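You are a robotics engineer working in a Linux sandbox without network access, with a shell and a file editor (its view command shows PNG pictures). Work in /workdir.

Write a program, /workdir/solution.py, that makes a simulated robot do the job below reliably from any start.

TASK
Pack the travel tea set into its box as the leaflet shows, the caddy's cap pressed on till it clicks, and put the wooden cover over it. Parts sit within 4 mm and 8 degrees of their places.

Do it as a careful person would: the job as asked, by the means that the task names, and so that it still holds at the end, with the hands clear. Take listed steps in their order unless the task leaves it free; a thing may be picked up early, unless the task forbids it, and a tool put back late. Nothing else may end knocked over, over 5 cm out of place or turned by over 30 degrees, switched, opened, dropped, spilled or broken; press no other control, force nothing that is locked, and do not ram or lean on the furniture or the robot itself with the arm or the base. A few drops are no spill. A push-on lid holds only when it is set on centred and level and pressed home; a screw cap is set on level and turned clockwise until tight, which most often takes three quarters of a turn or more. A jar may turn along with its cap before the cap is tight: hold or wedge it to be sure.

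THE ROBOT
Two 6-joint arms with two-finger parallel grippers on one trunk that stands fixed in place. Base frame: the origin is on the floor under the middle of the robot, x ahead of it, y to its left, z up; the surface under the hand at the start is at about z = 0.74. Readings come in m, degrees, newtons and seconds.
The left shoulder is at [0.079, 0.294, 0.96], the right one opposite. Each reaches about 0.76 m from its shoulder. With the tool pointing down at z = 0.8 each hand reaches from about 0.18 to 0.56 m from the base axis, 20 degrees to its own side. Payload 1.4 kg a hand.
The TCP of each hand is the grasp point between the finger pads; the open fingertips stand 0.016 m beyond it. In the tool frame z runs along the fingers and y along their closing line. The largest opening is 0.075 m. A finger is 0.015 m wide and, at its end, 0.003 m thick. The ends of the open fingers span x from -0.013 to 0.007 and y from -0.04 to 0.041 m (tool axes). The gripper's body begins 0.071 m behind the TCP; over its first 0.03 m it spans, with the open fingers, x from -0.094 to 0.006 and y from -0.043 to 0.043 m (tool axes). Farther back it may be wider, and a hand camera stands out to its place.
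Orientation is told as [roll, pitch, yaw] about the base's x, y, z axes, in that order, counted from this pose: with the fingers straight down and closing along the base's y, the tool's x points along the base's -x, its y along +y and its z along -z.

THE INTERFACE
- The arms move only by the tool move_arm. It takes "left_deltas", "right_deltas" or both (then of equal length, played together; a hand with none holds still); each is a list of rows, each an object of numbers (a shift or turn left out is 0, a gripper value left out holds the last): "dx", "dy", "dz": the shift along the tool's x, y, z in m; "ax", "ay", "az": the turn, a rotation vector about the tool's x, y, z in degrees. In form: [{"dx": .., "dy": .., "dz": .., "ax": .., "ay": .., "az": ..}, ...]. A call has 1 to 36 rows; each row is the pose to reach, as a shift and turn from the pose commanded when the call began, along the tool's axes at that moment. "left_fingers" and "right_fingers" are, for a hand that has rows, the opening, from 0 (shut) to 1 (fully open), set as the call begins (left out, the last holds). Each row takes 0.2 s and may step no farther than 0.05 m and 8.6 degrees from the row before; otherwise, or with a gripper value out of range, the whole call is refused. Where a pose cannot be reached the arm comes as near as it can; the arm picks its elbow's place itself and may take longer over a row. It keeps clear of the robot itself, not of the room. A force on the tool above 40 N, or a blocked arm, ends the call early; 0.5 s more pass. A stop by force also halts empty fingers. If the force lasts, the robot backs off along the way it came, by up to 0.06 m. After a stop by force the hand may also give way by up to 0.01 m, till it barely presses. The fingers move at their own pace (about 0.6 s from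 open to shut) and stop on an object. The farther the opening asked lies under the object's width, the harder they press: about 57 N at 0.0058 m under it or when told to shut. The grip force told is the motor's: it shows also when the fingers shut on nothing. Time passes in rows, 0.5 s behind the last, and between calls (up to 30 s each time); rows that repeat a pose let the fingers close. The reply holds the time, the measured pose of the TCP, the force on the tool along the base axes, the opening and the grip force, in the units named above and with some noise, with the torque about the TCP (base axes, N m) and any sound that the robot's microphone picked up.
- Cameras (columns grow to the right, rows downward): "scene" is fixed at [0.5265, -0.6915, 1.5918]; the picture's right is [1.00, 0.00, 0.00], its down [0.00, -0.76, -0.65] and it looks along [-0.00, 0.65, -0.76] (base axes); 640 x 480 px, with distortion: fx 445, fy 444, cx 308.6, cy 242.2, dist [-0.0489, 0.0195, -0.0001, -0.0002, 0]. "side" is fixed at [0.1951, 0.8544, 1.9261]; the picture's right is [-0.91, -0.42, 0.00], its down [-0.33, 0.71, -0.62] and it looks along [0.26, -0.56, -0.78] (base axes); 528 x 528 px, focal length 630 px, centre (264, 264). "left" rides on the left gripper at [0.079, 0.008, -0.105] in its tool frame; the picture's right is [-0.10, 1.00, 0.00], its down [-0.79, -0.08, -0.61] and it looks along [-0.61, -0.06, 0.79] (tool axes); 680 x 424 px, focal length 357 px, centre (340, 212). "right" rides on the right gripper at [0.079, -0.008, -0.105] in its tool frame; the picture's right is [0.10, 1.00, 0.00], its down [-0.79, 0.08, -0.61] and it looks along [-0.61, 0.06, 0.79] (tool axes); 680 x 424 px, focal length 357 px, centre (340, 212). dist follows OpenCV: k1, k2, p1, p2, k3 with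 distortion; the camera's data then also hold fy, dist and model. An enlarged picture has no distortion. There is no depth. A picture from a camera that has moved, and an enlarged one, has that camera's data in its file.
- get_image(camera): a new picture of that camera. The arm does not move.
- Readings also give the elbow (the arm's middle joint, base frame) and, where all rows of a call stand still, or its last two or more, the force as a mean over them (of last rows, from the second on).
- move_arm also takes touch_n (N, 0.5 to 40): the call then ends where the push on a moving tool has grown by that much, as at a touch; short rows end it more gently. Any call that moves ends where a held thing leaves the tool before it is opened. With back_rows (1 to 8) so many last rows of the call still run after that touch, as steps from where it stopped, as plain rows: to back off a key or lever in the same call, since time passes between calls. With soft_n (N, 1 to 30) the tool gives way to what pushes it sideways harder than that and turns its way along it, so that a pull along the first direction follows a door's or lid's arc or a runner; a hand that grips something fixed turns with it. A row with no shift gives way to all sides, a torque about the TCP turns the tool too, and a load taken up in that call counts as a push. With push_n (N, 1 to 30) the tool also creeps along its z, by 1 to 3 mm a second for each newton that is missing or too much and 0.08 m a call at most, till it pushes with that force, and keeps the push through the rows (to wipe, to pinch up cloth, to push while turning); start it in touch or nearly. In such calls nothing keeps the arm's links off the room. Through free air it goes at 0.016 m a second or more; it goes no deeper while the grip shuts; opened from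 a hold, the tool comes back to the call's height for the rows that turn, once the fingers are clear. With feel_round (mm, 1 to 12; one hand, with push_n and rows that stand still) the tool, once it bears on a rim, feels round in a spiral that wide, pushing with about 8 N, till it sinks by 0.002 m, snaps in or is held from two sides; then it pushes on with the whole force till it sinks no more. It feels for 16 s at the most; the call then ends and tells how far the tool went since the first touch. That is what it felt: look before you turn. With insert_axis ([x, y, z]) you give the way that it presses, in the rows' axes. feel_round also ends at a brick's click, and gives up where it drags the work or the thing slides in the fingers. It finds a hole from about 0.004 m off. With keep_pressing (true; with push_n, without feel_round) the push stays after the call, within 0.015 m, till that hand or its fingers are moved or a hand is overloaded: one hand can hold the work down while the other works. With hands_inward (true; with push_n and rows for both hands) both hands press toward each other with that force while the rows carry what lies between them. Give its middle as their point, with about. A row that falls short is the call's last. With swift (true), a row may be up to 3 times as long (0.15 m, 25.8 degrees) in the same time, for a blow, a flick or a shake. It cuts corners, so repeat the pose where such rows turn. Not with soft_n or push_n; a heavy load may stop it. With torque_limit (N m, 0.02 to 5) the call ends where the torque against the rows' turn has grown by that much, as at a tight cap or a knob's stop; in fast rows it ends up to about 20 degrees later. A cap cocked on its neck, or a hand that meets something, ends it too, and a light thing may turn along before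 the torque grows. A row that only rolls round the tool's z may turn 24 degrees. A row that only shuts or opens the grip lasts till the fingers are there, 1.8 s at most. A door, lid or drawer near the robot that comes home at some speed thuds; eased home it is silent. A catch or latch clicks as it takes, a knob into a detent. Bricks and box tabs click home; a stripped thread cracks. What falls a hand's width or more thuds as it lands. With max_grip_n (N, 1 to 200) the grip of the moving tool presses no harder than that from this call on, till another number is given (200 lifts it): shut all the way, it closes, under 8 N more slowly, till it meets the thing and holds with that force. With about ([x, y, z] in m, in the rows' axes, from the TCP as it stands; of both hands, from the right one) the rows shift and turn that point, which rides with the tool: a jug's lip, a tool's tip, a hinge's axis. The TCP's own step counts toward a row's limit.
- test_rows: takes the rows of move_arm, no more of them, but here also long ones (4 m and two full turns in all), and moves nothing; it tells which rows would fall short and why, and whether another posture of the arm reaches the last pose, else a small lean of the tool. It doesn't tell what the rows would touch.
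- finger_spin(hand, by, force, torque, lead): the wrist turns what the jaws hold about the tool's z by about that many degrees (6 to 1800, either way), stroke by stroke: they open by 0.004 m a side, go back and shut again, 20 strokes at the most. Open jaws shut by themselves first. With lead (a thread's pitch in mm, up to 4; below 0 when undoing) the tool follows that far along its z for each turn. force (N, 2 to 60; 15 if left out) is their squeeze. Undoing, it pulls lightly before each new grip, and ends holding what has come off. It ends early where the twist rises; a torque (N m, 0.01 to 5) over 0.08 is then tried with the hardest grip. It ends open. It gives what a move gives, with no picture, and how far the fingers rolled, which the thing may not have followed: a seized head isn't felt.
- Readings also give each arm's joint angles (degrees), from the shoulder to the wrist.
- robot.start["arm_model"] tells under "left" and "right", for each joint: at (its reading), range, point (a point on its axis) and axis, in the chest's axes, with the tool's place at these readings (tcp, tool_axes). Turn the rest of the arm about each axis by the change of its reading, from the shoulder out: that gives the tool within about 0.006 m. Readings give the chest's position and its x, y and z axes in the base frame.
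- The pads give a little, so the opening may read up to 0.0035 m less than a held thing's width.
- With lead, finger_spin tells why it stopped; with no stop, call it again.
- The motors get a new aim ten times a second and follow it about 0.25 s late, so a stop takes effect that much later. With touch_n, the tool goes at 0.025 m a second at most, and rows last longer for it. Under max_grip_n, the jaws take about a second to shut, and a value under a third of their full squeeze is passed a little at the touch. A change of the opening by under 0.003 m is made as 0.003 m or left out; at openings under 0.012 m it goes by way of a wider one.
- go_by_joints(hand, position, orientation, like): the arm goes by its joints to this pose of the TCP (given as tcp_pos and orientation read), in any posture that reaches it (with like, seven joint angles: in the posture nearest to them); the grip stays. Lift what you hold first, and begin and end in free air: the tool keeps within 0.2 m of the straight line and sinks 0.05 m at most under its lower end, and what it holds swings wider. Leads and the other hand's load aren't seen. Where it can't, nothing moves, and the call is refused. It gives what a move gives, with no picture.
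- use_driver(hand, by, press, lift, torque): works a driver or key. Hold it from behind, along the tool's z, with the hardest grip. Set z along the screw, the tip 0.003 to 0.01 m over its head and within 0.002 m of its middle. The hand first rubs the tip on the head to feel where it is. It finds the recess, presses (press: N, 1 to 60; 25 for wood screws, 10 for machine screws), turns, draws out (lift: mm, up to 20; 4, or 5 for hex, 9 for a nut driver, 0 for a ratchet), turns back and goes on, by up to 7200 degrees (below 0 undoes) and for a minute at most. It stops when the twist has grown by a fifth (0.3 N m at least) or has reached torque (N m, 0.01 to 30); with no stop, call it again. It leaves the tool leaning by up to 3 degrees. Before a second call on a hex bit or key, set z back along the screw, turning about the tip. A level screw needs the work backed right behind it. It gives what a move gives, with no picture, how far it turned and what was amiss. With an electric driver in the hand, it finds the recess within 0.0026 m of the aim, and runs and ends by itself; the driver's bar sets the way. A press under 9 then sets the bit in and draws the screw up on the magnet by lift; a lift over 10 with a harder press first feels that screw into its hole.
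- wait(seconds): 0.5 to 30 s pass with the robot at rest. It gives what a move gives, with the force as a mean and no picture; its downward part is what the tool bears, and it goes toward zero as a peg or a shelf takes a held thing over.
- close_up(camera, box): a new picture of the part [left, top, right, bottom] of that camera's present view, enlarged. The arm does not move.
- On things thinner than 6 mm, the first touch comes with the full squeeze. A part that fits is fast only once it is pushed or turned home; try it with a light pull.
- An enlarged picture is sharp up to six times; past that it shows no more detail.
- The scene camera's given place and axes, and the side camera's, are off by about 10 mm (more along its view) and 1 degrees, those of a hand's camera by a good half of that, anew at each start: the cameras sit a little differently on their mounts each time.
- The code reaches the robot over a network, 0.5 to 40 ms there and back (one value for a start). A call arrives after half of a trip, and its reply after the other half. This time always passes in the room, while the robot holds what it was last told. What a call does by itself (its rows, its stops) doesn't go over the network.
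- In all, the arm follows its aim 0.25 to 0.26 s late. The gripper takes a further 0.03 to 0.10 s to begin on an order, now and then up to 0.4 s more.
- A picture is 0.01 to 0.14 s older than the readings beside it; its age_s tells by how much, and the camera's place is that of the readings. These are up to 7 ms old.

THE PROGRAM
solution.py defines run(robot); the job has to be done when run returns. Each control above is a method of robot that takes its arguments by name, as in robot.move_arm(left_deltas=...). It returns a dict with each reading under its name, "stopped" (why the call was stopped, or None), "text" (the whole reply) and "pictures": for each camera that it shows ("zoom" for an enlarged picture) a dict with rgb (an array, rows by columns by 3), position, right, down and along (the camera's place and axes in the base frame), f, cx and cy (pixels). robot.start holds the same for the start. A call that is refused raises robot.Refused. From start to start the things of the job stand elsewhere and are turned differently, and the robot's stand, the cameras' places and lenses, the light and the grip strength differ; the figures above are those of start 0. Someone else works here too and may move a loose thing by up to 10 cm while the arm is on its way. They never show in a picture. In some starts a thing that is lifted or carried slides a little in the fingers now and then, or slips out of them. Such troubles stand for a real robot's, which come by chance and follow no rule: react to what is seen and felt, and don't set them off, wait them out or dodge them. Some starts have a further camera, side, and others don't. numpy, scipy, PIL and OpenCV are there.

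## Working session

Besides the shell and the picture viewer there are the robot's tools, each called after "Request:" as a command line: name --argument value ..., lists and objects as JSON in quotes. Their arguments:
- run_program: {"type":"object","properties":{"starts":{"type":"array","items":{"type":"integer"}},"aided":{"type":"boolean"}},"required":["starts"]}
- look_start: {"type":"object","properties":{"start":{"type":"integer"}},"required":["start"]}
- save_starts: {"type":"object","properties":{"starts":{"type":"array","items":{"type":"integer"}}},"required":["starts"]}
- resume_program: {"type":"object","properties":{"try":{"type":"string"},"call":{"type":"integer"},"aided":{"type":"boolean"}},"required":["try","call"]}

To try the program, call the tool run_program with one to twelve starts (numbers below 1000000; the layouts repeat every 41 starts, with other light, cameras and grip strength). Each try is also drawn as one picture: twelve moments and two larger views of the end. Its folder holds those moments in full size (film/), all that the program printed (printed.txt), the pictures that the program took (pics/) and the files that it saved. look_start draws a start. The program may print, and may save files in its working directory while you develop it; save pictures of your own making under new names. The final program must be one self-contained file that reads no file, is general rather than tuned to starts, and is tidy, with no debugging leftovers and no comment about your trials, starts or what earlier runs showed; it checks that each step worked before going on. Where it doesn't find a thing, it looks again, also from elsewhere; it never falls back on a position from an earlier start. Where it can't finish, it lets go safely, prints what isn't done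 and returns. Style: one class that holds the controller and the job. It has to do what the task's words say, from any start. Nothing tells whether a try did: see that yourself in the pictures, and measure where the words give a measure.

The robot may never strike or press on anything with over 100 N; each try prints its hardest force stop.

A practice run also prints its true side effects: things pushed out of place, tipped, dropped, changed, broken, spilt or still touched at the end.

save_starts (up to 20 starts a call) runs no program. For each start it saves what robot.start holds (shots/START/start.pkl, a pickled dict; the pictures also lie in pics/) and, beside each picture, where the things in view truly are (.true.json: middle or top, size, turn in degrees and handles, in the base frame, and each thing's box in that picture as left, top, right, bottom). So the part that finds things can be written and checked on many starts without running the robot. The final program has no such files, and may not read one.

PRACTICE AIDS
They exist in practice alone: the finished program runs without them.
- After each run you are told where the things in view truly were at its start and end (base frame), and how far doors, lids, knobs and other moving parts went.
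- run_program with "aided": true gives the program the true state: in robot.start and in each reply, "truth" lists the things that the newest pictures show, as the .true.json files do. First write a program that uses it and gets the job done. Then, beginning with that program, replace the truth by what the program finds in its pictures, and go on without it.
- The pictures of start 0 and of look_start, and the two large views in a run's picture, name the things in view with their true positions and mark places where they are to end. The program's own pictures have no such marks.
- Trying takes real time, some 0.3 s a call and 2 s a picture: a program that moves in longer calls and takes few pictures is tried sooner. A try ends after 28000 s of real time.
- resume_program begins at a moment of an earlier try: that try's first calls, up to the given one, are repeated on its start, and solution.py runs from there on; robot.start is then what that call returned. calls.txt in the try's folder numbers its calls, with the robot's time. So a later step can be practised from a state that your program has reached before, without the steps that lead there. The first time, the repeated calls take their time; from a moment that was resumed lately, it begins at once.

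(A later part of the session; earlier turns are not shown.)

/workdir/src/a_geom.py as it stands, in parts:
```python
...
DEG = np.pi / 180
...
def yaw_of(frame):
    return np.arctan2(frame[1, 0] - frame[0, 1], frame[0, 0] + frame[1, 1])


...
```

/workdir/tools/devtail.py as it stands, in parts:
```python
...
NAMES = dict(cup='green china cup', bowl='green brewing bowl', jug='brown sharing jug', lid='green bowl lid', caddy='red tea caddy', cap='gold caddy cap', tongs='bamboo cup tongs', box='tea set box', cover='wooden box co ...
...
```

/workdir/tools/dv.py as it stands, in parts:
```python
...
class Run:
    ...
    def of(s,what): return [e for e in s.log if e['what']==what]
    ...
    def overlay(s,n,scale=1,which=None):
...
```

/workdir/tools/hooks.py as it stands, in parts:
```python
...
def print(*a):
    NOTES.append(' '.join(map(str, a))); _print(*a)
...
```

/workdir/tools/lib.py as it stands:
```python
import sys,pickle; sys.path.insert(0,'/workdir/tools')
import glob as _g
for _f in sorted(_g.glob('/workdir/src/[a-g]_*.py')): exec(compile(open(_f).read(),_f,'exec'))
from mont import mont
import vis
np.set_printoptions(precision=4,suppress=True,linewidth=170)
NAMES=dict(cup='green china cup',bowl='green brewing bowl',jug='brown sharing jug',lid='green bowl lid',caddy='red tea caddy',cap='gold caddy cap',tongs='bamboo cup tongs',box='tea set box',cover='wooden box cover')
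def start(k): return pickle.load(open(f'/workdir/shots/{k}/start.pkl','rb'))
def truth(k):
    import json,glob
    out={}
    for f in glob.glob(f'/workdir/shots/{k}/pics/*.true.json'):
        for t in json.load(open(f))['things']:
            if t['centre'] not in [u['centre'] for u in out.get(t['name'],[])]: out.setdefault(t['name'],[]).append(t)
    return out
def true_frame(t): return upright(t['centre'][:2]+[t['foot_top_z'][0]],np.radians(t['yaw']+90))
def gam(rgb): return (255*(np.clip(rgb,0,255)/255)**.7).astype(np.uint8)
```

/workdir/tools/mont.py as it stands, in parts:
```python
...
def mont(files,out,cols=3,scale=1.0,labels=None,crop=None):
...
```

Request:
run_program --starts '[0,1,2,5,6,8,9,10,11,12,13,14]' --aided true

```text
start 0: the program ran to its end; ended at 595 s after 289 calls; force stops 0; side effects: none; picture: runs/025_start0/film.png
truly, at the start (base frame, m): tea set box middle [0.509, -0.011, 0.756], turned -88.0 degrees; green brewing bowl middle [0.556, -0.405, 0.769], turned 0.0 degrees; green bowl lid middle [0.552, 0.3, 0.758], turned 7.0 degrees; brown sharing jug middle [0.537, 0.391, 0.775], turned -83.0 degrees; green china cup middle [0.559, 0.209, 0.76], turned 7.0 degrees; green china cup middle [0.448, 0.379, 0.76], turned 7.0 degrees; green china cup middle [0.457, 0.289, 0.76], turned 7.0 degrees; green china cup middle [0.469, 0.2, 0.76], turned 7.0 degrees; red tea caddy middle [0.55, -0.223, 0.774], turned 0.0 degrees; bamboo cup tongs middle [0.465, -0.315, 0.752], turned -86.0 degrees; wooden box cover middle [0.757, -0.048, 0.801], turned -93.0 degrees; gold caddy cap middle [0.552, -0.31, 0.752], turned 0.0 degrees; cream tea tray middle [0.516, 0.296, 0.747], turned -83.0 degrees; cream tea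 tray middle [0.52, -0.315, 0.747], turned -90.0 degrees; striped towel middle [0.534, -0.581, 0.755], its own corners [[0.664, -0.546, 0.741], [0.413, -0.479, 0.741], [0.416, -0.686, 0.741], [0.668, -0.673, 0.744]], 34% lying open
truly, at the end (base frame, m): tea set box middle [0.509, -0.011, 0.756], turned -88.0 degrees; green brewing bowl middle [0.545, 0.067, 0.777], turned 51.0 degrees; green bowl lid middle [0.546, 0.067, 0.81], turned -14.0 degrees; brown sharing jug middle [0.548, -0.01, 0.783], turned -85.0 degrees; green china cup middle [0.465, 0.068, 0.778], turned -16.0 degrees; green china cup middle [0.465, 0.068, 0.798], turned -31.0 degrees; green china cup middle [0.465, 0.067, 0.788], turned -17.0 degrees; green china cup middle [0.464, 0.068, 0.768], turned -5.0 degrees; red tea caddy middle [0.554, -0.092, 0.782], turned 11.0 degrees; bamboo cup tongs middle [0.465, -0.048, 0.774], turned -88.0 degrees; wooden box cover middle [0.51, -0.01, 0.813], turned -88.0 degrees; gold caddy cap middle [0.554, -0.092, 0.811], turned 21.0 degrees; cream tea tray middle [0.516, 0.296, 0.747], turned -83.0 degrees; striped towel middle [0.534, -0.581, 0.755], its own corners [[0.664, -0.546, 0.741], [0.413, -0.479, 0.741], [0.416, -0.686, 0.741], [0.668, -0.673, 0.744]], 34% lying open; cream tea tray middle [0.52, -0.315, 0.747], turned -90.0 degrees; green t-shirt middle [0.573, 0.618, 0.746], its own corners (two of the hem, then the upper outer ends) [[0.731, 0.667, 0.749], [0.73, 0.574, 0.75], [0.628, 0.52, 0.75], [0.628, 0.717, 0.737]], the middle of its top edge [0.756, 0.621, 0.742], 27% lying open
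Trying again, as the box isn't where it was.
  (at call 70)
   [233] !! None ['heard: snap']
VERDICT OK 
real 1130 cpu 145 sim 595.2 calls 288

start 1: the program ran to its end; ended at 646 s after 314 calls; force stops 0; side effects: none; picture: runs/025_start1/film.png
truly, at the start (base frame, m): tea set box middle [0.47, -0.106, 0.756], turned -88.0 degrees; green brewing bowl middle [0.506, -0.505, 0.769], turned 0.0 degrees; green bowl lid middle [0.501, 0.215, 0.758], turned 5.0 degrees; brown sharing jug middle [0.488, 0.306, 0.775], turned -85.0 degrees; green china cup middle [0.506, 0.123, 0.76], turned 5.0 degrees; green china cup middle [0.399, 0.295, 0.76], turned 5.0 degrees; green china cup middle [0.405, 0.206, 0.76], turned 5.0 degrees; green china cup middle [0.416, 0.116, 0.76], turned 5.0 degrees; red tea caddy middle [0.5, -0.323, 0.774], turned 0.0 degrees; bamboo cup tongs middle [0.415, -0.415, 0.752], turned -86.0 degrees; wooden box cover middle [0.702, -0.109, 0.801], turned -81.0 degrees; gold caddy cap middle [0.502, -0.41, 0.752], turned 0.0 degrees; green t-shirt middle [0.523, 0.518, 0.746], its own corners (two of the hem, then the upper outer ends) [[0.681, 0.567, 0.749], [0.68, 0.474, 0.749], [0.578, 0.42, 0.75], [0.578, 0.617, 0.737]], the middle of its top edge [0.706, 0.521, 0.742], 27% lying open; cream tea tray middle [0.47, -0.415, 0.747], turned -90.0 degrees; cream tea tray middle [0.465, 0.211, 0.747], turned -85.0 degrees
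truly, at the end (base frame, m): tea set box middle [0.47, -0.106, 0.756], turned -88.0 degrees; green brewing bowl middle [0.505, -0.028, 0.777], turned 52.0 degrees; green bowl lid middle [0.505, -0.028, 0.81], turned -29.0 degrees; brown sharing jug middle [0.508, -0.105, 0.783], turned -88.0 degrees; green china cup middle [0.425, -0.026, 0.778], turned -12.0 degrees; green china cup middle [0.426, -0.027, 0.798], turned -37.0 degrees; green china cup middle [0.426, -0.026, 0.788], turned -28.0 degrees; green china cup middle [0.425, -0.026, 0.768], turned 5.0 degrees; red tea caddy middle [0.512, -0.188, 0.782], turned 9.0 degrees; bamboo cup tongs middle [0.426, -0.144, 0.774], turned -89.0 degrees; wooden box cover middle [0.471, -0.107, 0.813], turned -88.0 degrees; gold caddy cap middle [0.512, -0.188, 0.811], turned 28.0 degrees; cream tea tray middle [0.47, -0.415, 0.747], turned -90.0 degrees; green t-shirt middle [0.523, 0.518, 0.746], its own corners (two of the hem, then the upper outer ends) [[0.681, 0.567, 0.749], [0.68, 0.474, 0.749], [0.578, 0.42, 0.75], [0.578, 0.617, 0.737]], the middle of its top edge [0.706, 0.521, 0.742], 27% lying open; cream tea tray middle [0.465, 0.211, 0.747], turned -85.0 degrees; striped towel middle [0.484, -0.681, 0.755], its own corners [[0.614, -0.646, 0.741], [0.363, -0.579, 0.741], [0.366, -0.786, 0.741], [0.618, -0.773, 0.744]], 34% lying open
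   [235] !! None ['heard: snap']
VERDICT OK 
real 1283 cpu 163 sim 646.4 calls 313

start 2: the program ran to its end; ended at 609 s after 292 calls; force stops 0; side effects: none; picture: runs/025_start2/film.png
truly, at the start (base frame, m): tea set box middle [0.511, -0.063, 0.756], turned -90.0 degrees; green brewing bowl middle [0.556, -0.455, 0.769], turned 0.0 degrees; green bowl lid middle [0.556, 0.245, 0.758], turned 0.0 degrees; brown sharing jug middle [0.552, 0.337, 0.775], turned -90.0 degrees; green china cup middle [0.552, 0.153, 0.76], turned 0.0 degrees; green china cup middle [0.462, 0.335, 0.76], turned 0.0 degrees; green china cup middle [0.46, 0.245, 0.76], turned 0.0 degrees; green china cup middle [0.462, 0.155, 0.76], turned 0.0 degrees; red tea caddy middle [0.55, -0.273, 0.774], turned 0.0 degrees; bamboo cup tongs middle [0.465, -0.365, 0.752], turned -86.0 degrees; wooden box cover middle [0.748, -0.054, 0.801], turned -95.0 degrees; gold caddy cap middle [0.552, -0.36, 0.752], turned 0.0 degrees; green t-shirt middle [0.573, 0.568, 0.746], its own corners (two of the hem, then the upper outer ends) [[0.731, 0.617, 0.749], [0.73, 0.524, 0.747], [0.628, 0.47, 0.75], [0.628, 0.667, 0.737]], the middle of its top edge [0.756, 0.571, 0.742], 27% lying open; cream tea tray middle [0.52, -0.365, 0.747], turned -90.0 degrees; cream tea tray middle [0.52, 0.245, 0.747], turned -90.0 degrees
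truly, at the end (base frame, m): tea set box middle [0.511, -0.063, 0.756], turned -90.0 degrees; green brewing bowl middle [0.55, 0.014, 0.777], turned 44.0 degrees; green bowl lid middle [0.551, 0.014, 0.81], turned -24.0 degrees; brown sharing jug middle [0.549, -0.064, 0.783], turned -90.0 degrees; green china cup middle [0.468, 0.02, 0.768], turned -20.0 degrees; green china cup middle [0.467, 0.018, 0.798], turned -28.0 degrees; green china cup middle [0.468, 0.019, 0.788], turned -25.0 degrees; green china cup middle [0.468, 0.019, 0.778], turned -11.0 degrees; red tea caddy middle [0.552, -0.145, 0.782], turned 16.0 degrees; bamboo cup tongs middle [0.465, -0.098, 0.774], turned -90.0 degrees; wooden box cover middle [0.512, -0.062, 0.813], turned -91.0 degrees; gold caddy cap middle [0.552, -0.145, 0.811], turned 23.0 degrees; cream tea tray middle [0.52, -0.365, 0.747], turned -90.0 degrees; cream tea tray middle [0.52, 0.245, 0.747], turned -90.0 degrees; green t-shirt middle [0.573, 0.568, 0.746], its own corners (two of the hem, then the upper outer ends) [[0.731, 0.617, 0.749], [0.73, 0.524, 0.747], [0.628, 0.47, 0.75], [0.628, 0.667, 0.737]], the middle of its top edge [0.756, 0.571, 0.742], 27% lying open; striped towel middle [0.534, -0.631, 0.755], its own corners [[0.664, -0.596, 0.741], [0.413, -0.529, 0.741], [0.416, -0.736, 0.741], [0.668, -0.723, 0.744]], 34% lying open
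   [230] !! None ['heard: snap']
VERDICT OK 
real 1148 cpu 154 sim 608.6 calls 291

start 5: the program ran to its end; ended at 606 s after 298 calls; force stops 0; side effects: none; picture: runs/025_start5/film.png
truly, at the start (base frame, m): tea set box middle [0.46, -0.06, 0.756], turned -90.0 degrees; green brewing bowl middle [0.509, -0.442, 0.769], turned 0.0 degrees; green bowl lid middle [0.506, 0.245, 0.758], turned 0.0 degrees; brown sharing jug middle [0.502, 0.337, 0.775], turned -90.0 degrees; green china cup middle [0.502, 0.153, 0.76], turned 0.0 degrees; green china cup middle [0.412, 0.335, 0.76], turned 0.0 degrees; green china cup middle [0.41, 0.245, 0.76], turned 0.0 degrees; green china cup middle [0.412, 0.155, 0.76], turned 0.0 degrees; red tea caddy middle [0.503, -0.26, 0.774], turned 0.0 degrees; bamboo cup tongs middle [0.418, -0.352, 0.752], turned -86.0 degrees; wooden box cover middle [0.703, -0.083, 0.801], turned -83.0 degrees; gold caddy cap middle [0.505, -0.347, 0.752], turned 0.0 degrees; cream tea tray middle [0.47, 0.245, 0.747], turned -90.0 degrees; cream tea tray middle [0.473, -0.352, 0.747], turned -90.0 degrees
truly, at the end (base frame, m): tea set box middle [0.46, -0.06, 0.756], turned -90.0 degrees; green brewing bowl middle [0.5, 0.017, 0.777], turned 56.0 degrees; green bowl lid middle [0.501, 0.017, 0.81], turned -28.0 degrees; brown sharing jug middle [0.5, -0.06, 0.783], turned -89.0 degrees; green china cup middle [0.416, 0.024, 0.768], turned -19.0 degrees; green china cup middle [0.416, 0.024, 0.798], turned -47.0 degrees; green china cup middle [0.416, 0.024, 0.788], turned -25.0 degrees; green china cup middle [0.416, 0.023, 0.778], turned -16.0 degrees; red tea caddy middle [0.5, -0.144, 0.782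], turned 13.0 degrees; bamboo cup tongs middle [0.413, -0.098, 0.774], turned -90.0 degrees; wooden box cover middle [0.459, -0.061, 0.813], turned -90.0 degrees; gold caddy cap middle [0.5, -0.144, 0.811], turned 26.0 degrees; cream tea tray middle [0.473, -0.352, 0.747], turned -90.0 degrees; striped towel middle [0.484, -0.631, 0.755], its own corners [[0.614, -0.596, 0.741], [0.363, -0.529, 0.741], [0.366, -0.736, 0.741], [0.618, -0.723, 0.744]], 34% lying open; green t-shirt middle [0.523, 0.568, 0.746], its own corners (two of the hem, then the upper outer ends) [[0.681, 0.617, 0.749], [0.68, 0.524, 0.75], [0.578, 0.47, 0.75], [0.578, 0.667, 0.737]], the middle of its top edge [0.706, 0.571, 0.742], 27% lying open; cream tea tray middle [0.47, 0.245, 0.747], turned -90.0 degrees
   [223] !! None ['heard: snap']
   [283] !! None ["right hand out of reach, approached as far as the arm can: row 1 (row 1: the arm can't take that pose from this posture; short by 0.0 m and 3.0 degrees)"]
Trying again, as the right arm fell short.
  (at call 285)
Trying again, as the right arm fell short.
  (at call 288)
Trying again, as the right arm fell short.
  (at call 290)
Trying again, as the right arm fell short.
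  (at call 292)
Stopped, as the right arm fell short. 
While clearing the hands: the right arm fell short.
VERDICT OK 
real 1139 cpu 149 sim 606.1 calls 297

start 6: the program ran to its end; ended at 594 s after 282 calls; force stops 0; side effects: none; picture: runs/025_start6/film.png
truly, at the start (base frame, m): tea set box middle [0.46, -0.01, 0.756], turned -90.0 degrees; green brewing bowl middle [0.51, -0.396, 0.769], turned 3.0 degrees; green bowl lid middle [0.506, 0.295, 0.758], turned 0.0 degrees; brown sharing jug middle [0.502, 0.387, 0.775], turned -90.0 degrees; green china cup middle [0.502, 0.203, 0.76], turned 0.0 degrees; green china cup middle [0.412, 0.385, 0.76], turned 0.0 degrees; green china cup middle [0.41, 0.295, 0.76], turned 0.0 degrees; green china cup middle [0.412, 0.205, 0.76], turned 0.0 degrees; red tea caddy middle [0.495, -0.214, 0.774], turned 3.0 degrees; bamboo cup tongs middle [0.415, -0.31, 0.752], turned -83.0 degrees; wooden box cover middle [0.673, 0.002, 0.801], turned -91.0 degrees; gold caddy cap middle [0.502, -0.301, 0.752], turned 3.0 degrees; cream tea tray middle [0.47, 0.295, 0.747], turned -90.0 degrees; cream tea tray middle [0.47, -0.307, 0.747], turned -87.0 degrees
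truly, at the end (base frame, m): tea set box middle [0.46, -0.01, 0.756], turned -90.0 degrees; green brewing bowl middle [0.498, 0.067, 0.777], turned 53.0 degrees; green bowl lid middle [0.499, 0.068, 0.81], turned -30.0 degrees; brown sharing jug middle [0.499, -0.01, 0.783], turned -89.0 degrees; green china cup middle [0.418, 0.071, 0.768], turned -16.0 degrees; green china cup middle [0.418, 0.071, 0.798], turned -39.0 degrees; green china cup middle [0.418, 0.071, 0.788], turned -28.0 degrees; green china cup middle [0.418, 0.071, 0.778], turned -15.0 degrees; red tea caddy middle [0.499, -0.093, 0.782], turned 14.0 degrees; bamboo cup tongs middle [0.413, -0.048, 0.774], turned -90.0 degrees; wooden box cover middle [0.461, -0.011, 0.813], turned -90.0 degrees; gold caddy cap middle [0.499, -0.093, 0.811], turned 28.0 degrees; cream tea tray middle [0.47, -0.307, 0.747], turned -87.0 degrees; striped towel middle [0.484, -0.581, 0.755], its own corners [[0.614, -0.546, 0.741], [0.363, -0.479, 0.741], [0.366, -0.686, 0.741], [0.618, -0.673, 0.744]], 34% lying open; cream tea tray middle [0.47, 0.295, 0.747], turned -90.0 degrees; green t-shirt middle [0.523, 0.618, 0.746], its own corners (two of the hem, then the upper outer ends) [[0.681, 0.667, 0.749], [0.68, 0.574, 0.747], [0.578, 0.52, 0.75], [0.578, 0.717, 0.737]], the middle of its top edge [0.706, 0.621, 0.742], 27% lying open
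   [225] !! None ['heard: snap']
VERDICT OK 
real 1137 cpu 158 sim 594.3 calls 281

start 8: the program ran to its end; ended at 663 s after 321 calls; force stops 0; side effects: none; picture: runs/025_start8/film.png
truly, at the start (base frame, m): tea set box middle [0.46, -0.11, 0.756], turned -90.0 degrees; green brewing bowl middle [0.503, -0.499, 0.769], turned -2.0 degrees; green bowl lid middle [0.506, 0.189, 0.758], turned -1.0 degrees; brown sharing jug middle [0.505, 0.282, 0.775], turned -91.0 degrees; green china cup middle [0.5, 0.098, 0.76], turned -1.0 degrees; green china cup middle [0.415, 0.282, 0.76], turned -1.0 degrees; green china cup middle [0.41, 0.192, 0.76], turned -1.0 degrees; green china cup middle [0.41, 0.102, 0.76], turned -1.0 degrees; red tea caddy middle [0.503, -0.317, 0.774], turned -2.0 degrees; bamboo cup tongs middle [0.415, -0.406, 0.752], turned -88.0 degrees; wooden box cover middle [0.701, -0.122, 0.801], turned -89.0 degrees; gold caddy cap middle [0.502, -0.404, 0.752], turned -2.0 degrees; cream tea tray middle [0.47, -0.408, 0.747], turned -92.0 degrees; green t-shirt middle [0.523, 0.518, 0.746], its own corners (two of the hem, then the upper outer ends) [[0.681, 0.567, 0.749], [0.68, 0.474, 0.747], [0.578, 0.42, 0.75], [0.578, 0.617, 0.737]], the middle of its top edge [0.706, 0.521, 0.742], 27% lying open; cream tea tray middle [0.47, 0.19, 0.747], turned -91.0 degrees
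truly, at the end (base frame, m): tea set box middle [0.46, -0.11, 0.756], turned -90.0 degrees; green brewing bowl middle [0.501, -0.032, 0.777], turned 46.0 degrees; green bowl lid middle [0.501, -0.032, 0.81], turned -25.0 degrees; brown sharing jug middle [0.499, -0.111, 0.783], turned -89.0 degrees; green china cup middle [0.415, -0.027, 0.768], turned -15.0 degrees; green china cup middle [0.414, -0.026, 0.798], turned -47.0 degrees; green china cup middle [0.414, -0.026, 0.788], turned -13.0 degrees; green china cup middle [0.415, -0.026, 0.778], turned -17.0 degrees; red tea caddy middle [0.5, -0.193, 0.782], turned 19.0 degrees; bamboo cup tongs middle [0.414, -0.147, 0.774], turned -90.0 degrees; wooden box cover middle [0.46, -0.11, 0.813], turned -90.0 degrees; gold caddy cap middle [0.5, -0.193, 0.811], turned 30.0 degrees; cream tea tray middle [0.47, -0.408, 0.747], turned -92.0 degrees; green t-shirt middle [0.523, 0.518, 0.746], its own corners (two of the hem, then the upper outer ends) [[0.681, 0.567, 0.749], [0.68, 0.474, 0.747], [0.578, 0.42, 0.75], [0.578, 0.617, 0.737]], the middle of its top edge [0.706, 0.521, 0.742], 27% lying open; striped towel middle [0.484, -0.681, 0.755], its own corners [[0.614, -0.646, 0.741], [0.363, -0.579, 0.741], [0.366, -0.786, 0.741], [0.618, -0.773, 0.744]], 34% lying open; cream tea tray middle [0.47, 0.19, 0.747], turned -91.0 degrees
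Trying again, as the cup isn't where it was.
  (at call 136)
   [232] !! None ['heard: snap']
Trying again, as the tongs can't be made out in the fingers.
  (at call 257)
VERDICT OK cup [-3.  2.  0.] tilt 0 yaw 0; cup [-3.  2.  0.] tilt 0 yaw 0
real 1286 cpu 160 sim 662.7 calls 320

start 9: the program ran to its end; ended at 648 s after 307 calls; force stops 0; side effects: set cover is still touched; picture: runs/025_start9/film.png
truly, at the start (base frame, m): tea set box middle [0.46, -0.01, 0.756], turned -90.0 degrees; green brewing bowl middle [0.516, -0.396, 0.769], turned 2.0 degrees; green bowl lid middle [0.505, 0.32, 0.758], turned 6.0 degrees; brown sharing jug middle [0.491, 0.411, 0.775], turned -84.0 degrees; green china cup middle [0.511, 0.228, 0.76], turned 6.0 degrees; green china cup middle [0.401, 0.399, 0.76], turned 6.0 degrees; green china cup middle [0.409, 0.309, 0.76], turned 6.0 degrees; green china cup middle [0.421, 0.22, 0.76], turned 6.0 degrees; red tea caddy middle [0.504, -0.214, 0.774], turned 2.0 degrees; bamboo cup tongs middle [0.422, -0.309, 0.752], turned -84.0 degrees; wooden box cover middle [0.667, -0.003, 0.801], turned -86.0 degrees; gold caddy cap middle [0.509, -0.301, 0.752], turned 2.0 degrees; cream tea tray middle [0.469, 0.316, 0.747], turned -84.0 degrees; cream tea tray middle [0.477, -0.307, 0.747], turned -88.0 degrees; striped towel middle [0.484, -0.581, 0.755], its own corners [[0.614, -0.546, 0.741], [0.363, -0.479, 0.741], [0.366, -0.686, 0.741], [0.618, -0.673, 0.744]], 34% lying open
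truly, at the end (base frame, m): tea set box middle [0.46, -0.01, 0.756], turned -90.0 degrees; green brewing bowl middle [0.499, 0.068, 0.777], turned 60.0 degrees; green bowl lid middle [0.499, 0.067, 0.81], turned -25.0 degrees; brown sharing jug middle [0.499, -0.011, 0.783], turned -89.0 degrees; green china cup middle [0.417, 0.073, 0.778], turned -16.0 degrees; green china cup middle [0.418, 0.072, 0.798], turned -45.0 degrees; green china cup middle [0.418, 0.072, 0.788], turned -27.0 degrees; green china cup middle [0.417, 0.073, 0.768], turned -8.0 degrees; red tea caddy middle [0.499, -0.094, 0.782], turned 16.0 degrees; bamboo cup tongs middle [0.414, -0.045, 0.774], turned -89.0 degrees; wooden box cover middle [0.349, 0.475, 0.902], turned -153.0 degrees; gold caddy cap middle [0.499, -0.094, 0.811], turned 32.0 degrees; cream tea tray middle [0.469, 0.316, 0.747], turned -84.0 degrees; green t-shirt middle [0.523, 0.618, 0.746], its own corners (two of the hem, then the upper outer ends) [[0.681, 0.667, 0.749], [0.68, 0.574, 0.749], [0.578, 0.52, 0.75], [0.578, 0.717, 0.737]], the middle of its top edge [0.706, 0.621, 0.742], 27% lying open; striped towel middle [0.484, -0.581, 0.755], its own corners [[0.614, -0.546, 0.741], [0.363, -0.479, 0.741], [0.366, -0.686, 0.741], [0.618, -0.673, 0.744]], 34% lying open; cream tea tray middle [0.477, -0.307, 0.747], turned -88.0 degrees
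   [236] !! None ['heard: snap']
Trying again, as the cover isn't where it was.
  (at call 278)
   [299] !! stopped in row 6 (left hand): the arm was blocked; the commanded pose is now the measured one ['stops so far: 1', 'stopped in row 6 (left hand): the arm was blocked; the commanded pose is now the measured one']
Trying again, as the left arm stopped: stopped in row 6 (left hand): the arm was blocked; the commanded pose is now the measured one.
  (at call 299)
   [300] !! stopped in row 9 (left hand): the arm was blocked; the commanded pose is now the measured one ['stops so far: 2', 'stopped in row 9 (left hand): the arm was blocked; the commanded pose is now the measured one']
Trying again, as the left arm stopped: stopped in row 9 (left hand): the arm was blocked; the commanded pose is now the measured one.
  (at call 300)
   [301] !! stopped in row 9 (left hand): the arm was blocked; the commanded pose is now the measured one ['stops so far: 3', 'stopped in row 9 (left hand): the arm was blocked; the commanded pose is now the measured one']
Trying again, as the left arm stopped: stopped in row 9 (left hand): the arm was blocked; the commanded pose is now the measured one.
  (at call 301)
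   [302] !! stopped in row 9 (left hand): the arm was blocked; the commanded pose is now the measured one ['stops so far: 4', 'stopped in row 9 (left hand): the arm was blocked; the commanded pose is now the measured one']
Stopped, as the left arm stopped: stopped in row 9 (left hand): the arm was blocked; the commanded pose is now the measured one. Not done: the cover and all that follows it.
   [303] !! stopped in row 9 (left hand): the arm was blocked; the commanded pose is now the measured one ['stops so far: 5', 'stopped in row 9 (left hand): the arm was blocked; the commanded pose is now the measured one']
While clearing the hands: the left arm stopped: stopped in row 9 (left hand): the arm was blocked; the commanded pose is now the measured one.
   [304] !! None ['stops so far: 5']
   [305] !! None ['stops so far: 5']
While clearing the hands: the left arm fell short.
   [306] !! None ['stops so far: 5']
VERDICT FAIL cover [-111.   485.    89.5] tilt 56 yaw -63.0
real 1230 cpu 157 sim 648.2 calls 306

start 10: the program ran to its end; ended at 642 s after 308 calls; force stops 0; side effects: none; picture: runs/025_start10/film.png
truly, at the start (base frame, m): tea set box middle [0.464, -0.104, 0.756], turned -87.0 degrees; green brewing bowl middle [0.505, -0.5, 0.769], turned 0.0 degrees; green bowl lid middle [0.51, 0.197, 0.758], turned 0.0 degrees; brown sharing jug middle [0.506, 0.289, 0.775], turned -90.0 degrees; green china cup middle [0.505, 0.105, 0.76], turned 0.0 degrees; green china cup middle [0.416, 0.287, 0.76], turned 0.0 degrees; green china cup middle [0.414, 0.197, 0.76], turned 0.0 degrees; green china cup middle [0.415, 0.107, 0.76], turned 0.0 degrees; red tea caddy middle [0.498, -0.318, 0.774], turned 0.0 degrees; bamboo cup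 tongs middle [0.413, -0.41, 0.752], turned -86.0 degrees; wooden box cover middle [0.703, -0.107, 0.801], turned -88.0 degrees; gold caddy cap middle [0.5, -0.405, 0.752], turned 0.0 degrees; cream tea tray middle [0.474, 0.197, 0.747], turned -90.0 degrees; cream tea tray middle [0.468, -0.41, 0.747], turned -90.0 degrees
truly, at the end (base frame, m): tea set box middle [0.464, -0.104, 0.756], turned -87.0 degrees; green brewing bowl middle [0.5, -0.026, 0.777], turned 58.0 degrees; green bowl lid middle [0.501, -0.027, 0.81], turned -30.0 degrees; brown sharing jug middle [0.505, -0.104, 0.783], turned -86.0 degrees; green china cup middle [0.418, -0.026, 0.768], turned -16.0 degrees; green china cup middle [0.418, -0.027, 0.798], turned -46.0 degrees; green china cup middle [0.418, -0.027, 0.788], turned -33.0 degrees; green china cup middle [0.418, -0.026, 0.778], turned -18.0 degrees; red tea caddy middle [0.509, -0.186, 0.782], turned 22.0 degrees; bamboo cup tongs middle [0.422, -0.141, 0.774], turned -87.0 degrees; wooden box cover middle [0.465, -0.104, 0.813], turned -87.0 degrees; gold caddy cap middle [0.509, -0.186, 0.811], turned 30.0 degrees; cream tea tray middle [0.468, -0.41, 0.747], turned -90.0 degrees; green t-shirt middle [0.523, 0.518, 0.746], its own corners (two of the hem, then the upper outer ends) [[0.681, 0.567, 0.749], [0.68, 0.474, 0.749], [0.578, 0.42, 0.75], [0.578, 0.617, 0.737]], the middle of its top edge [0.706, 0.521, 0.742], 27% lying open; striped towel middle [0.484, -0.681, 0.755], its own corners [[0.614, -0.646, 0.741], [0.363, -0.579, 0.741], [0.366, -0.786, 0.741], [0.618, -0.773, 0.744]], 34% lying open; cream tea tray middle [0.474, 0.197, 0.747], turned -90.0 degrees
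   [237] !! None ['heard: snap']
VERDICT OK 
real 1261 cpu 168 sim 642.4 calls 307

start 11: the program ran to its end; ended at 305 s after 140 calls; force stops 0; side effects: set jug is still touched; picture: runs/025_start11/film.png
truly, at the start (base frame, m): tea set box middle [0.51, -0.16, 0.756], turned -90.0 degrees; green brewing bowl middle [0.567, -0.544, 0.769], turned 2.0 degrees; green bowl lid middle [0.558, 0.146, 0.758], turned -1.0 degrees; brown sharing jug middle [0.555, 0.238, 0.775], turned -91.0 degrees; green china cup middle [0.552, 0.054, 0.76], turned -1.0 degrees; green china cup middle [0.465, 0.237, 0.76], turned -1.0 degrees; green china cup middle [0.462, 0.147, 0.76], turned -1.0 degrees; green china cup middle [0.462, 0.057, 0.76], turned -1.0 degrees; red tea caddy middle [0.554, -0.362, 0.774], turned 2.0 degrees; bamboo cup tongs middle [0.472, -0.457, 0.752], turned -84.0 degrees; wooden box cover middle [0.709, -0.15, 0.801], turned -92.0 degrees; gold caddy cap middle [0.559, -0.449, 0.752], turned 2.0 degrees; green t-shirt middle [0.573, 0.468, 0.746], its own corners (two of the hem, then the upper outer ends) [[0.731, 0.517, 0.749], [0.73, 0.424, 0.747], [0.628, 0.37, 0.75], [0.628, 0.567, 0.737]], the middle of its top edge [0.756, 0.471, 0.742], 27% lying open; cream tea tray middle [0.527, -0.455, 0.747], turned -88.0 degrees; cream tea tray middle [0.522, 0.146, 0.747], turned -91.0 degrees
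truly, at the end (base frame, m): tea set box middle [0.51, -0.16, 0.756], turned -90.0 degrees; green brewing bowl middle [0.549, -0.083, 0.777], turned 59.0 degrees; green bowl lid middle [0.548, -0.083, 0.81], turned -27.0 degrees; brown sharing jug middle [0.273, 0.44, 0.946], turned -19.0 degrees; green china cup middle [0.552, 0.054, 0.76], turned -1.0 degrees; green china cup middle [0.465, 0.237, 0.76], turned -1.0 degrees; green china cup middle [0.462, 0.147, 0.76], turned -1.0 degrees; green china cup middle [0.463, 0.057, 0.76], turned -1.0 degrees; red tea caddy middle [0.554, -0.362, 0.774], turned 2.0 degrees; bamboo cup tongs middle [0.472, -0.457, 0.752], turned -84.0 degrees; wooden box cover middle [0.709, -0.15, 0.801], turned -92.0 degrees; gold caddy cap middle [0.559, -0.449, 0.752], turned 2.0 degrees; cream tea tray middle [0.527, -0.455, 0.747], turned -88.0 degrees; green t-shirt middle [0.573, 0.468, 0.746], its own corners (two of the hem, then the upper outer ends) [[0.731, 0.517, 0.749], [0.73, 0.424, 0.747], [0.628, 0.37, 0.75], [0.628, 0.567, 0.737]], the middle of its top edge [0.756, 0.471, 0.742], 27% lying open; striped towel middle [0.534, -0.731, 0.755], its own corners [[0.664, -0.696, 0.741], [0.413, -0.629, 0.741], [0.416, -0.836, 0.741], [0.668, -0.823, 0.744]], 34% lying open; cream tea tray middle [0.522, 0.146, 0.747], turned -91.0 degrees
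Trying again, as the jug isn't where it was.
  (at call 91)
Trying again, as the left arm can't reach there.
  (at call 107)
Trying again, as the jug isn't where it was.
  (at call 119)
Trying again, as the left arm fell short.
  (at call 137)
Stopped, as the left arm can't reach there. Not done: the jug and all that follows it.
While clearing the hands: the left arm can't reach there.
VERDICT FAIL jug [-277.  602.  163.] tilt 44 yaw 71.0; cup [ 85. 132.  -8.] tilt 0 yaw 0; cup [ -2. 315. -18.] tilt 0 yaw 0; cup [ -5. 225. -28.] tilt 0 yaw 0; cup [ -4. 135. -38.] tilt 0 yaw 0; caddy [   4. -119.   -8.] tilt 0 yaw 0; cap [   9. -206.  -59.] tilt 0 yaw 0; tongs [   8. -261.  -22.] tilt 0 yaw 6.0; cover [199.   10.  -11.5] tilt 0 yaw -2.0
real 571 cpu 78 sim 304.6 calls 139

start 12: the program ran to its end; ended at 586 s after 281 calls; force stops 0; side effects: none; picture: runs/025_start12/film.png
truly, at the start (base frame, m): tea set box middle [0.514, -0.01, 0.756], turned -90.0 degrees; green brewing bowl middle [0.556, -0.405, 0.769], turned 0.0 degrees; green bowl lid middle [0.556, 0.295, 0.758], turned 0.0 degrees; brown sharing jug middle [0.552, 0.387, 0.775], turned -90.0 degrees; green china cup middle [0.552, 0.203, 0.76], turned 0.0 degrees; green china cup middle [0.462, 0.385, 0.76], turned 0.0 degrees; green china cup middle [0.46, 0.295, 0.76], turned 0.0 degrees; green china cup middle [0.462, 0.205, 0.76], turned 0.0 degrees; red tea caddy middle [0.55, -0.223, 0.774], turned 0.0 degrees; bamboo cup tongs middle [0.465, -0.315, 0.752], turned -86.0 degrees; wooden box cover middle [0.723, -0.023, 0.801], turned -89.0 degrees; gold caddy cap middle [0.552, -0.31, 0.752], turned 0.0 degrees; cream tea tray middle [0.52, 0.295, 0.747],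 turned -90.0 degrees; cream tea tray middle [0.52, -0.315, 0.747], turned -90.0 degrees
truly, at the end (base frame, m): tea set box middle [0.514, -0.01, 0.756], turned -90.0 degrees; green brewing bowl middle [0.552, 0.066, 0.777], turned 54.0 degrees; green bowl lid middle [0.553, 0.067, 0.81], turned -18.0 degrees; brown sharing jug middle [0.553, -0.01, 0.783], turned -90.0 degrees; green china cup middle [0.471, 0.073, 0.768], turned -16.0 degrees; green china cup middle [0.472, 0.072, 0.798], turned -41.0 degrees; green china cup middle [0.472, 0.072, 0.788], turned -27.0 degrees; green china cup middle [0.471, 0.073, 0.778], turned -14.0 degrees; red tea caddy middle [0.553, -0.094, 0.782], turned 14.0 degrees; bamboo cup tongs middle [0.467, -0.047, 0.774], turned -90.0 degrees; wooden box cover middle [0.514, -0.01, 0.813], turned -91.0 degrees; gold caddy cap middle [0.553, -0.094, 0.811], turned 27.0 degrees; cream tea tray middle [0.52, 0.295, 0.747], turned -90.0 degrees; striped towel middle [0.534, -0.581, 0.755], its own corners [[0.664, -0.546, 0.741], [0.413, -0.479, 0.741], [0.416, -0.686, 0.741], [0.668, -0.673, 0.744]], 34% lying open; cream tea tray middle [0.525, -0.314, 0.747], turned -90.0 degrees; green t-shirt middle [0.573, 0.618, 0.746], its own corners (two of the hem, then the upper outer ends) [[0.731, 0.667, 0.749], [0.73, 0.574, 0.75], [0.628, 0.52, 0.75], [0.628, 0.717, 0.737]], the middle of its top edge [0.756, 0.621, 0.742], 27% lying open
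   [227] !! None ['heard: snap']
VERDICT OK 
real 1122 cpu 146 sim 585.5 calls 280

start 13: the program ran to its end; ended at 698 s after 335 calls; force stops 0; side effects: none; picture: runs/025_start13/film.png
truly, at the start (base frame, m): tea set box middle [0.471, -0.06, 0.756], turned -90.0 degrees; green brewing bowl middle [0.509, -0.441, 0.769], turned 1.0 degrees; green bowl lid middle [0.502, 0.259, 0.758], turned 4.0 degrees; brown sharing jug middle [0.492, 0.351, 0.775], turned -86.0 degrees; green china cup middle [0.504, 0.167, 0.76], turned 4.0 degrees; green china cup middle [0.402, 0.343, 0.76], turned 4.0 degrees; green china cup middle [0.406, 0.253, 0.76], turned 4.0 degrees; green china cup middle [0.414, 0.163, 0.76], turned 4.0 degrees; red tea caddy middle [0.5, -0.259, 0.774], turned 1.0 degrees; bamboo cup tongs middle [0.417, -0.352, 0.752], turned -85.0 degrees; wooden box cover middle [0.69, -0.055, 0.801], turned -86.0 degrees; gold caddy cap middle [0.503, -0.346, 0.752], turned 1.0 degrees; cream tea tray middle [0.466, 0.257, 0.747], turned -86.0 degrees; cream tea tray middle [0.471, -0.352, 0.747], turned -89.0 degrees
truly, at the end (base frame, m): tea set box middle [0.471, -0.06, 0.756], turned -90.0 degrees; green brewing bowl middle [0.511, 0.017, 0.777], turned 49.0 degrees; green bowl lid middle [0.511, 0.018, 0.81], turned -24.0 degrees; brown sharing jug middle [0.509, -0.061, 0.783], turned -89.0 degrees; green china cup middle [0.427, 0.022, 0.768], turned -20.0 degrees; green china cup middle [0.426, 0.022, 0.798], turned -42.0 degrees; green china cup middle [0.426, 0.021, 0.788], turned -31.0 degrees; green china cup middle [0.426, 0.021, 0.778], turned -13.0 degrees; red tea caddy middle [0.51, -0.143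, 0.782], turned 17.0 degrees; bamboo cup tongs middle [0.425, -0.096, 0.774], turned -90.0 degrees; wooden box cover middle [0.472, -0.059, 0.813], turned -90.0 degrees; gold caddy cap middle [0.51, -0.143, 0.811], turned 29.0 degrees; cream tea tray middle [0.472, -0.352, 0.747], turned -89.0 degrees; cream tea tray middle [0.466, 0.257, 0.747], turned -86.0 degrees; green t-shirt middle [0.523, 0.568, 0.746], its own corners (two of the hem, then the upper outer ends) [[0.681, 0.617, 0.749], [0.68, 0.524, 0.747], [0.578, 0.47, 0.75], [0.578, 0.667, 0.737]], the middle of its top edge [0.706, 0.571, 0.742], 27% lying open; striped towel middle [0.484, -0.631, 0.755], its own corners [[0.614, -0.596, 0.741], [0.363, -0.529, 0.741], [0.366, -0.736, 0.741], [0.618, -0.723, 0.744]], 34% lying open
   [243] !! None ['heard: snap']
Trying again, as the cover can't be made out in the fingers.
  (at call 293)
VERDICT OK 
real 1260 cpu 164 sim 697.6 calls 334

start 14: the program ran to its end; ended at 596 s after 287 calls; force stops 0; side effects: none; picture: runs/025_start14/film.png
truly, at the start (base frame, m): tea set box middle [0.461, -0.013, 0.756], turned -89.0 degrees; green brewing bowl middle [0.506, -0.405, 0.769], turned 0.0 degrees; green bowl lid middle [0.506, 0.295, 0.758], turned 0.0 degrees; brown sharing jug middle [0.502, 0.387, 0.775], turned -90.0 degrees; green china cup middle [0.502, 0.203, 0.76], turned 0.0 degrees; green china cup middle [0.412, 0.385, 0.76], turned 0.0 degrees; green china cup middle [0.41, 0.295, 0.76], turned 0.0 degrees; green china cup middle [0.412, 0.205, 0.76], turned 0.0 degrees; red tea caddy middle [0.5, -0.223, 0.774], turned 0.0 degrees; bamboo cup tongs middle [0.415, -0.315, 0.752], turned -86.0 degrees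; wooden box cover middle [0.705, -0.019, 0.801], turned -90.0 degrees; gold caddy cap middle [0.502, -0.31, 0.752], turned 0.0 degrees; cream tea tray middle [0.47, -0.315, 0.747], turned -90.0 degrees; cream tea tray middle [0.47, 0.295, 0.747], turned -90.0 degrees
truly, at the end (base frame, m): tea set box middle [0.461, -0.013, 0.756], turned -89.0 degrees; green brewing bowl middle [0.497, 0.064, 0.777], turned 56.0 degrees; green bowl lid middle [0.498, 0.063, 0.81], turned -27.0 degrees; brown sharing jug middle [0.501, -0.013, 0.783], turned -88.0 degrees; green china cup middle [0.416, 0.067, 0.768], turned -17.0 degrees; green china cup middle [0.415, 0.067, 0.798], turned -49.0 degrees; green china cup middle [0.416, 0.067, 0.788], turned -39.0 degrees; green china cup middle [0.416, 0.067, 0.778], turned -18.0 degrees; red tea caddy middle [0.502, -0.095, 0.782], turned 14.0 degrees; bamboo cup tongs middle [0.416, -0.05, 0.774], turned -89.0 degrees; wooden box cover middle [0.461, -0.012, 0.813], turned -89.0 degrees; gold caddy cap middle [0.502, -0.095, 0.811], turned 35.0 degrees; cream tea tray middle [0.47, -0.315, 0.747], turned -90.0 degrees; striped towel middle [0.484, -0.581, 0.755], its own corners [[0.614, -0.546, 0.741], [0.363, -0.479, 0.741], [0.366, -0.686, 0.741], [0.618, -0.673, 0.744]], 34% lying open; cream tea tray middle [0.47, 0.295, 0.747], turned -90.0 degrees; green t-shirt middle [0.523, 0.618, 0.746], its own corners (two of the hem, then the upper outer ends) [[0.681, 0.667, 0.749], [0.68, 0.574, 0.75], [0.578, 0.52, 0.75], [0.578, 0.717, 0.737]], the middle of its top edge [0.706, 0.621, 0.742], 27% lying open
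   [228] !! None ['heard: snap']
VERDICT OK 
real 1194 cpu 156 sim 596.1 calls 286
```

```bash
cd /workdir; sed -n '/step jug/,$p' runs/025_start11/notes.txt | cut -c1-150 | head -30; echo; sed -n '/step cover/,$p' runs/025_start9/notes.txt | grep -v seated | cut -c1-150 | head -12; echo;  sed -n '/picked cover/,$p' runs/025_start5/notes.txt | cut -c1-150 | head -12; cd tools; python - <<'P'
from dv import *
for name,lo,hi in (('025_start11',104,139),('025_start9',296,301),('025_start5',278,290)):
    R=Run(name); print(name)
    for e in R.of('drive'):
        if lo<=e['n']<=hi and (name!='025_start11' or e['n'] in (105,106,107,108,135,136,137,138)): print(e['n'],e['hand'],len(e['path']),'from',(e['before']/DEG).round(0),'goal',(e['path'][-1]/DEG).round(0),'err',((e['after']-e['path'][-1])/DEG).round(1),'sag',(e['sag']/DEG).round(1))
P
```

```text
[86] step jug
Trying again, as the jug isn't where it was.
[93] step jug
[107] picked jug left tilt 53 w 53.7 calls 8 [ 2.1 -0.3  5.8 -4.  -5.8 -0. ]
[107] placed calls 0
Trying again, as the left arm can't reach there.
[114] step jug
Trying again, as the jug isn't where it was.
[121] step jug
[135] picked jug left tilt 54 w 54.1 calls 8 [ 2.3 -1.1  1.8 -2.9 -4.   0.1]
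[137] placed calls 2
Trying again, as the left arm fell short.
Stopped, as the left arm can't reach there. Not done: the jug and all that follows it.
While clearing the hands: the left arm can't reach there.
VERDICT FAIL jug [-277.  602.  163.] tilt 44 yaw 71.0; cup [ 85. 132.  -8.] tilt 0 yaw 0; cup [ -2. 315. -18.] tilt 0 yaw 0; cup [ -5. 225. -28.] tilt

[268] step cover
Trying again, as the cover isn't where it was.
[281] step cover
   [299] !! stopped in row 6 (left hand): the arm was blocked; the commanded pose is now the measured one ['stops so far: 1', 'stopped in row 6 (left 
Trying again, as the left arm stopped: stopped in row 6 (left hand): the arm was blocked; the commanded pose is now the measured one.
   [300] !! stopped in row 9 (left hand): the arm was blocked; the commanded pose is now the measured one ['stops so far: 2', 'stopped in row 9 (left 
Trying again, as the left arm stopped: stopped in row 9 (left hand): the arm was blocked; the commanded pose is now the measured one.
   [301] !! stopped in row 9 (left hand): the arm was blocked; the commanded pose is now the measured one ['stops so far: 3', 'stopped in row 9 (left 
Trying again, as the left arm stopped: stopped in row 9 (left hand): the arm was blocked; the commanded pose is now the measured one.
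   [302] !! stopped in row 9 (left hand): the arm was blocked; the commanded pose is now the measured one ['stops so far: 4', 'stopped in row 9 (left 
Stopped, as the left arm stopped: stopped in row 9 (left hand): the arm was blocked; the commanded pose is now the measured one. Not done: the cover a
   [303] !! stopped in row 9 (left hand): the arm was blocked; the commanded pose is now the measured one ['stops so far: 5', 'stopped in row 9 (left 

[275] picked cover right tilt 55 w 11.5 calls 9 [ 1.3  0.5  0.4 -0.5 -0.4 -0.2]
[277]   miss [ 0.1  0.1 93.7  0.3 -0.4  0.6] grip [-1.1  0.1  0.8 -0.1 -0.2  0.8] sag [ 0.1 -0.2  0.4  1.2  0.1 -0.1]
[279]   miss [-3.3  1.9 32.8 -2.9 -4.5  0.2] grip [ 0.7 -0.7 -1.2 -0.1 -0.1  0.3] sag [ 0.1  0.1  0.1  1.4  0.1 -0.1]
[281]   miss [0.7 1.7 0.3 0.2 0.  0.1] grip [-0.2 -1.5  1.2 -0.1  0.8 -0.3] sag [ 0.1  0.1  0.1  1.4  0.1 -0.1]
[281] placed calls 6
   [283] !! None ["right hand out of reach, approached as far as the arm can: row 1 (row 1: the arm can't take that pose from this posture; short by 0
Trying again, as the right arm fell short.
Trying again, as the right arm fell short.
Trying again, as the right arm fell short.
Trying again, as the right arm fell short.
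Stopped, as the right arm fell short. 
While clearing the hands: the right arm fell short.
025_start11
106 left 6 from [ -3.  45.  99.   4.  44. -47.] goal [ -3.  42.  98.   7.  44. -47.] err [-0.   0.5  0.2  0.6 -0.  -0. ] sag [ 0.  -0.  -0.1  0.2 -0.1 -0.1]
108 left 7 from [ -3.  43.  98.   8.  44. -47.] goal [ -3.  39.  97.  13.  44. -47.] err [-0.   0.2  0.1  0.1 -0.   0. ] sag [ 0.  -0.2 -0.2 -0.1 -0.1 -0.1]
137 left 31 from [ -5.  43.  94.  14.  42. -52.] goal [41. 81. 16. 36. 77. -9.] err [ 0.2 -3.   2.1 -1.4  0.5 -0.1] sag [-0.  -0.3 -0.  -0.7 -0.1  0.1]
138 left 34 from [41. 78. 18. 35. 78. -9.] goal [-32.   0. 107.  63.  88.  -9.] err [-0.1 -0.1 -0.1 -0.4 -0.3 -0.3] sag [-0.  -0.3 -0.  -0.7 -0.1  0.1]
025_start9
297 left 9 from [ 27.  57.  71. -11.  89. 105.] goal [ 27.  66.  56.  -6.  89. 105.] err [-0.1 -0.1 -0.  -0.3 -0.   0.2] sag [-0.1 -0.1 -0.3  0.1 -0.   0.1]
300 left 7 from [ 27.  67.  56.  -5.  89. 105.] goal [ 27.  64.  54.  -1.  89. 105.] err [-0.  -0.4  0.6  1.6  0.1 -0.2] sag [-0.  -0.1 -0.3  0.2 -0.   0.1]
301 left 7 from [ 27.  63.  55.   1.  90. 105.] goal [ 27.  61.  52.   6.  90. 105.] err [-0.  -1.9  2.2 -1.2  0.2 -0. ] sag [-0.  -0.1 -0.3  0.2 -0.   0.1]
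025_start5
278 right 17 from [ 25.   5. 131. -13.  85. 107.] goal [ 29.  14. 139. -32.  92. 106.] err [-0.1 -0.6  0.6 -0.5 -0.1 -0.1] sag [ 0.1 -0.2  0.4  1.2  0.1 -0.1]
280 right 31 from [ 29.  14. 140. -33.  92. 106.] goal [ 26.  22. 138. -37.  87. 108.] err [ 0.3 -0.4  0.2 -0.5  0.  -0.1] sag [ 0.1  0.1  0.1  1.4  0.1 -0.1]
285 right 7 from [ 26.  22. 139. -38.  87. 108.] goal [ 25.  13. 145. -35.  86. 108.] err [ -0.1   3.1   5.3 -11.7  -0.4  -0.7] sag [ 0.1  0.1  0.1  1.4  0.1 -0.1]
286 left 21 from [ 31.  -9. 116.  50.  80. -24.] goal [-33.   1. 107.  60.  88. -10.] err [ 0.1  0.1  0.2  0.   0.1 -0. ] sag [-0.1 -0.1  0.1  0.   0.  -0. ]
288 right 29 from [ 25.  16. 150. -47.  86. 107.] goal [ 33.   9. 100.  56.  91.   2.] err [ 0.4 -6.7 11.7 -7.8  0.6 -0.9] sag [ 0.1  0.1  0.1  1.4  0.1 -0.1]
290 right 6 from [ 34.   2. 112.  48.  91.   2.] goal [ 33.   9. 100.  56.  91.   2.] err [ 0.4 -5.2 10.9 -7.3  0.7 -0.2] sag [ 0.1  0.1  0.1  1.4  0.1 -0.1]
```

```bash
cd /workdir/tools && python - <<'P'
from dv import *
from PIL import Image
ims=[];lab=[]
for name,ns in (('025_start11',(89,91,98,105,107)),('025_start9',(276,278,292,296))):
    R=Run(name)
    for n in ns:
        n=min(R.views,key=lambda k:abs(k-n)); ims.append(R.overlay(n,1,['jug','cover'])); lab.append(f'{name[4:]} {n}')
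mont(ims,'/workdir/view/m.png',3,0.75,lab)
R=Run('025_start9')
for e in R.of('call'):
    if 294<=e['n']<=301: o=e['out']; print(e['n'],e['name'],e['kw'],o.get('left_tcp_pos'),o.get('left_force'),o.get('left_width'),o.get('stopped'))
for n in (276,278,292,296):
    n=min(R.views,key=lambda k:abs(k-n)); print(n,[(t['centre'],t['yaw'],t['tilt']) for t in R.views[n]['truth'] if t['name']==NAMES['cover']],[(f[:3,3].round(3)) for k,f in R.views[n]['things'] if k=='cover'])
R=Run('025_start11')
for n in (89,91,98,105,107,117,119):
    n=min(R.views,key=lambda k:abs(k-n)); print(n,[(t['centre'],t['yaw'],t['tilt']) for t in R.views[n]['truth'] if t['name']==NAMES['jug']],[(f[:3,3].round(3),round(yaw_of(f)/DEG)) for k,f in R.views[n]['things'] if k=='jug'])
P
```

```text
294 get_image {'camera': 'left'} None None None None
295 move_arm {} [0.6559, -0.0482, 0.9014] [-5.6, 3.0, 0.2] 0.029 None
296 get_image {'camera': 'left'} None None None None
297 move_arm {} [0.6833, -0.0625, 0.8863] [-7.3, 4.2, 0.7] 0.029 None
298 move_arm {'left_fingers': 0.0} [0.6817, -0.0631, 0.8837] [-8.3, 4.1, 1.3] 0.0115 None
299 move_arm {} [0.6833, -0.0628, 0.8849] [0.9, -0.6, -0.1] 0.0115 stopped in row 6 (left hand): the arm was blocked; the commanded pose is now the measured one
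300 move_arm {} [0.6795, -0.0596, 0.9088] [1.2, -0.8, -1.0] 0.0115 stopped in row 9 (left hand): the arm was blocked; the commanded pose is now the measured one
301 move_arm {} [0.6774, -0.0569, 0.9495] [0.6, 0.0, -0.4] 0.0115 stopped in row 9 (left hand): the arm was blocked; the commanded pose is now the measured one
276 [([0.667, -0.003, 0.801], -86.0, 0)] [array([0.666, 0.033, 0.74 ])]
278 [([0.696, -0.046, 0.801], -88.0, 0)] [array([0.666, 0.033, 0.74 ])]
292 [([0.696, -0.046, 0.801], -88.0, 0)] [array([ 0.698, -0.007,  0.74 ])]
296 [([0.696, -0.046, 0.801], -88.0, 0)] [array([ 0.697, -0.009,  0.739])]
89 [([0.555, 0.238, 0.775], -91.0, 0)] [(array([0.562, 0.245, 0.744]), -3)]
91 [([0.555, 0.238, 0.775], -91.0, 0)] [(array([0.562, 0.245, 0.744]), -1)]
98 [([0.555, 0.238, 0.775], -91.0, 0)] [(array([0.561, 0.246, 0.744]), -5)]
103 [([0.555, 0.238, 0.775], -91.0, 0)] [(array([0.562, 0.244, 0.741]), -2)]
107 [([0.55, 0.237, 0.788], -91.0, 1)] [(array([0.555, 0.242, 0.753]), -1)]
117 [([0.554, 0.244, 0.775], -94.0, 0)] [(array([0.561, 0.246, 0.744]), -5)]
119 [([0.554, 0.244, 0.775], -94.0, 0)] [(array([0.561, 0.246, 0.744]), -5)]
```

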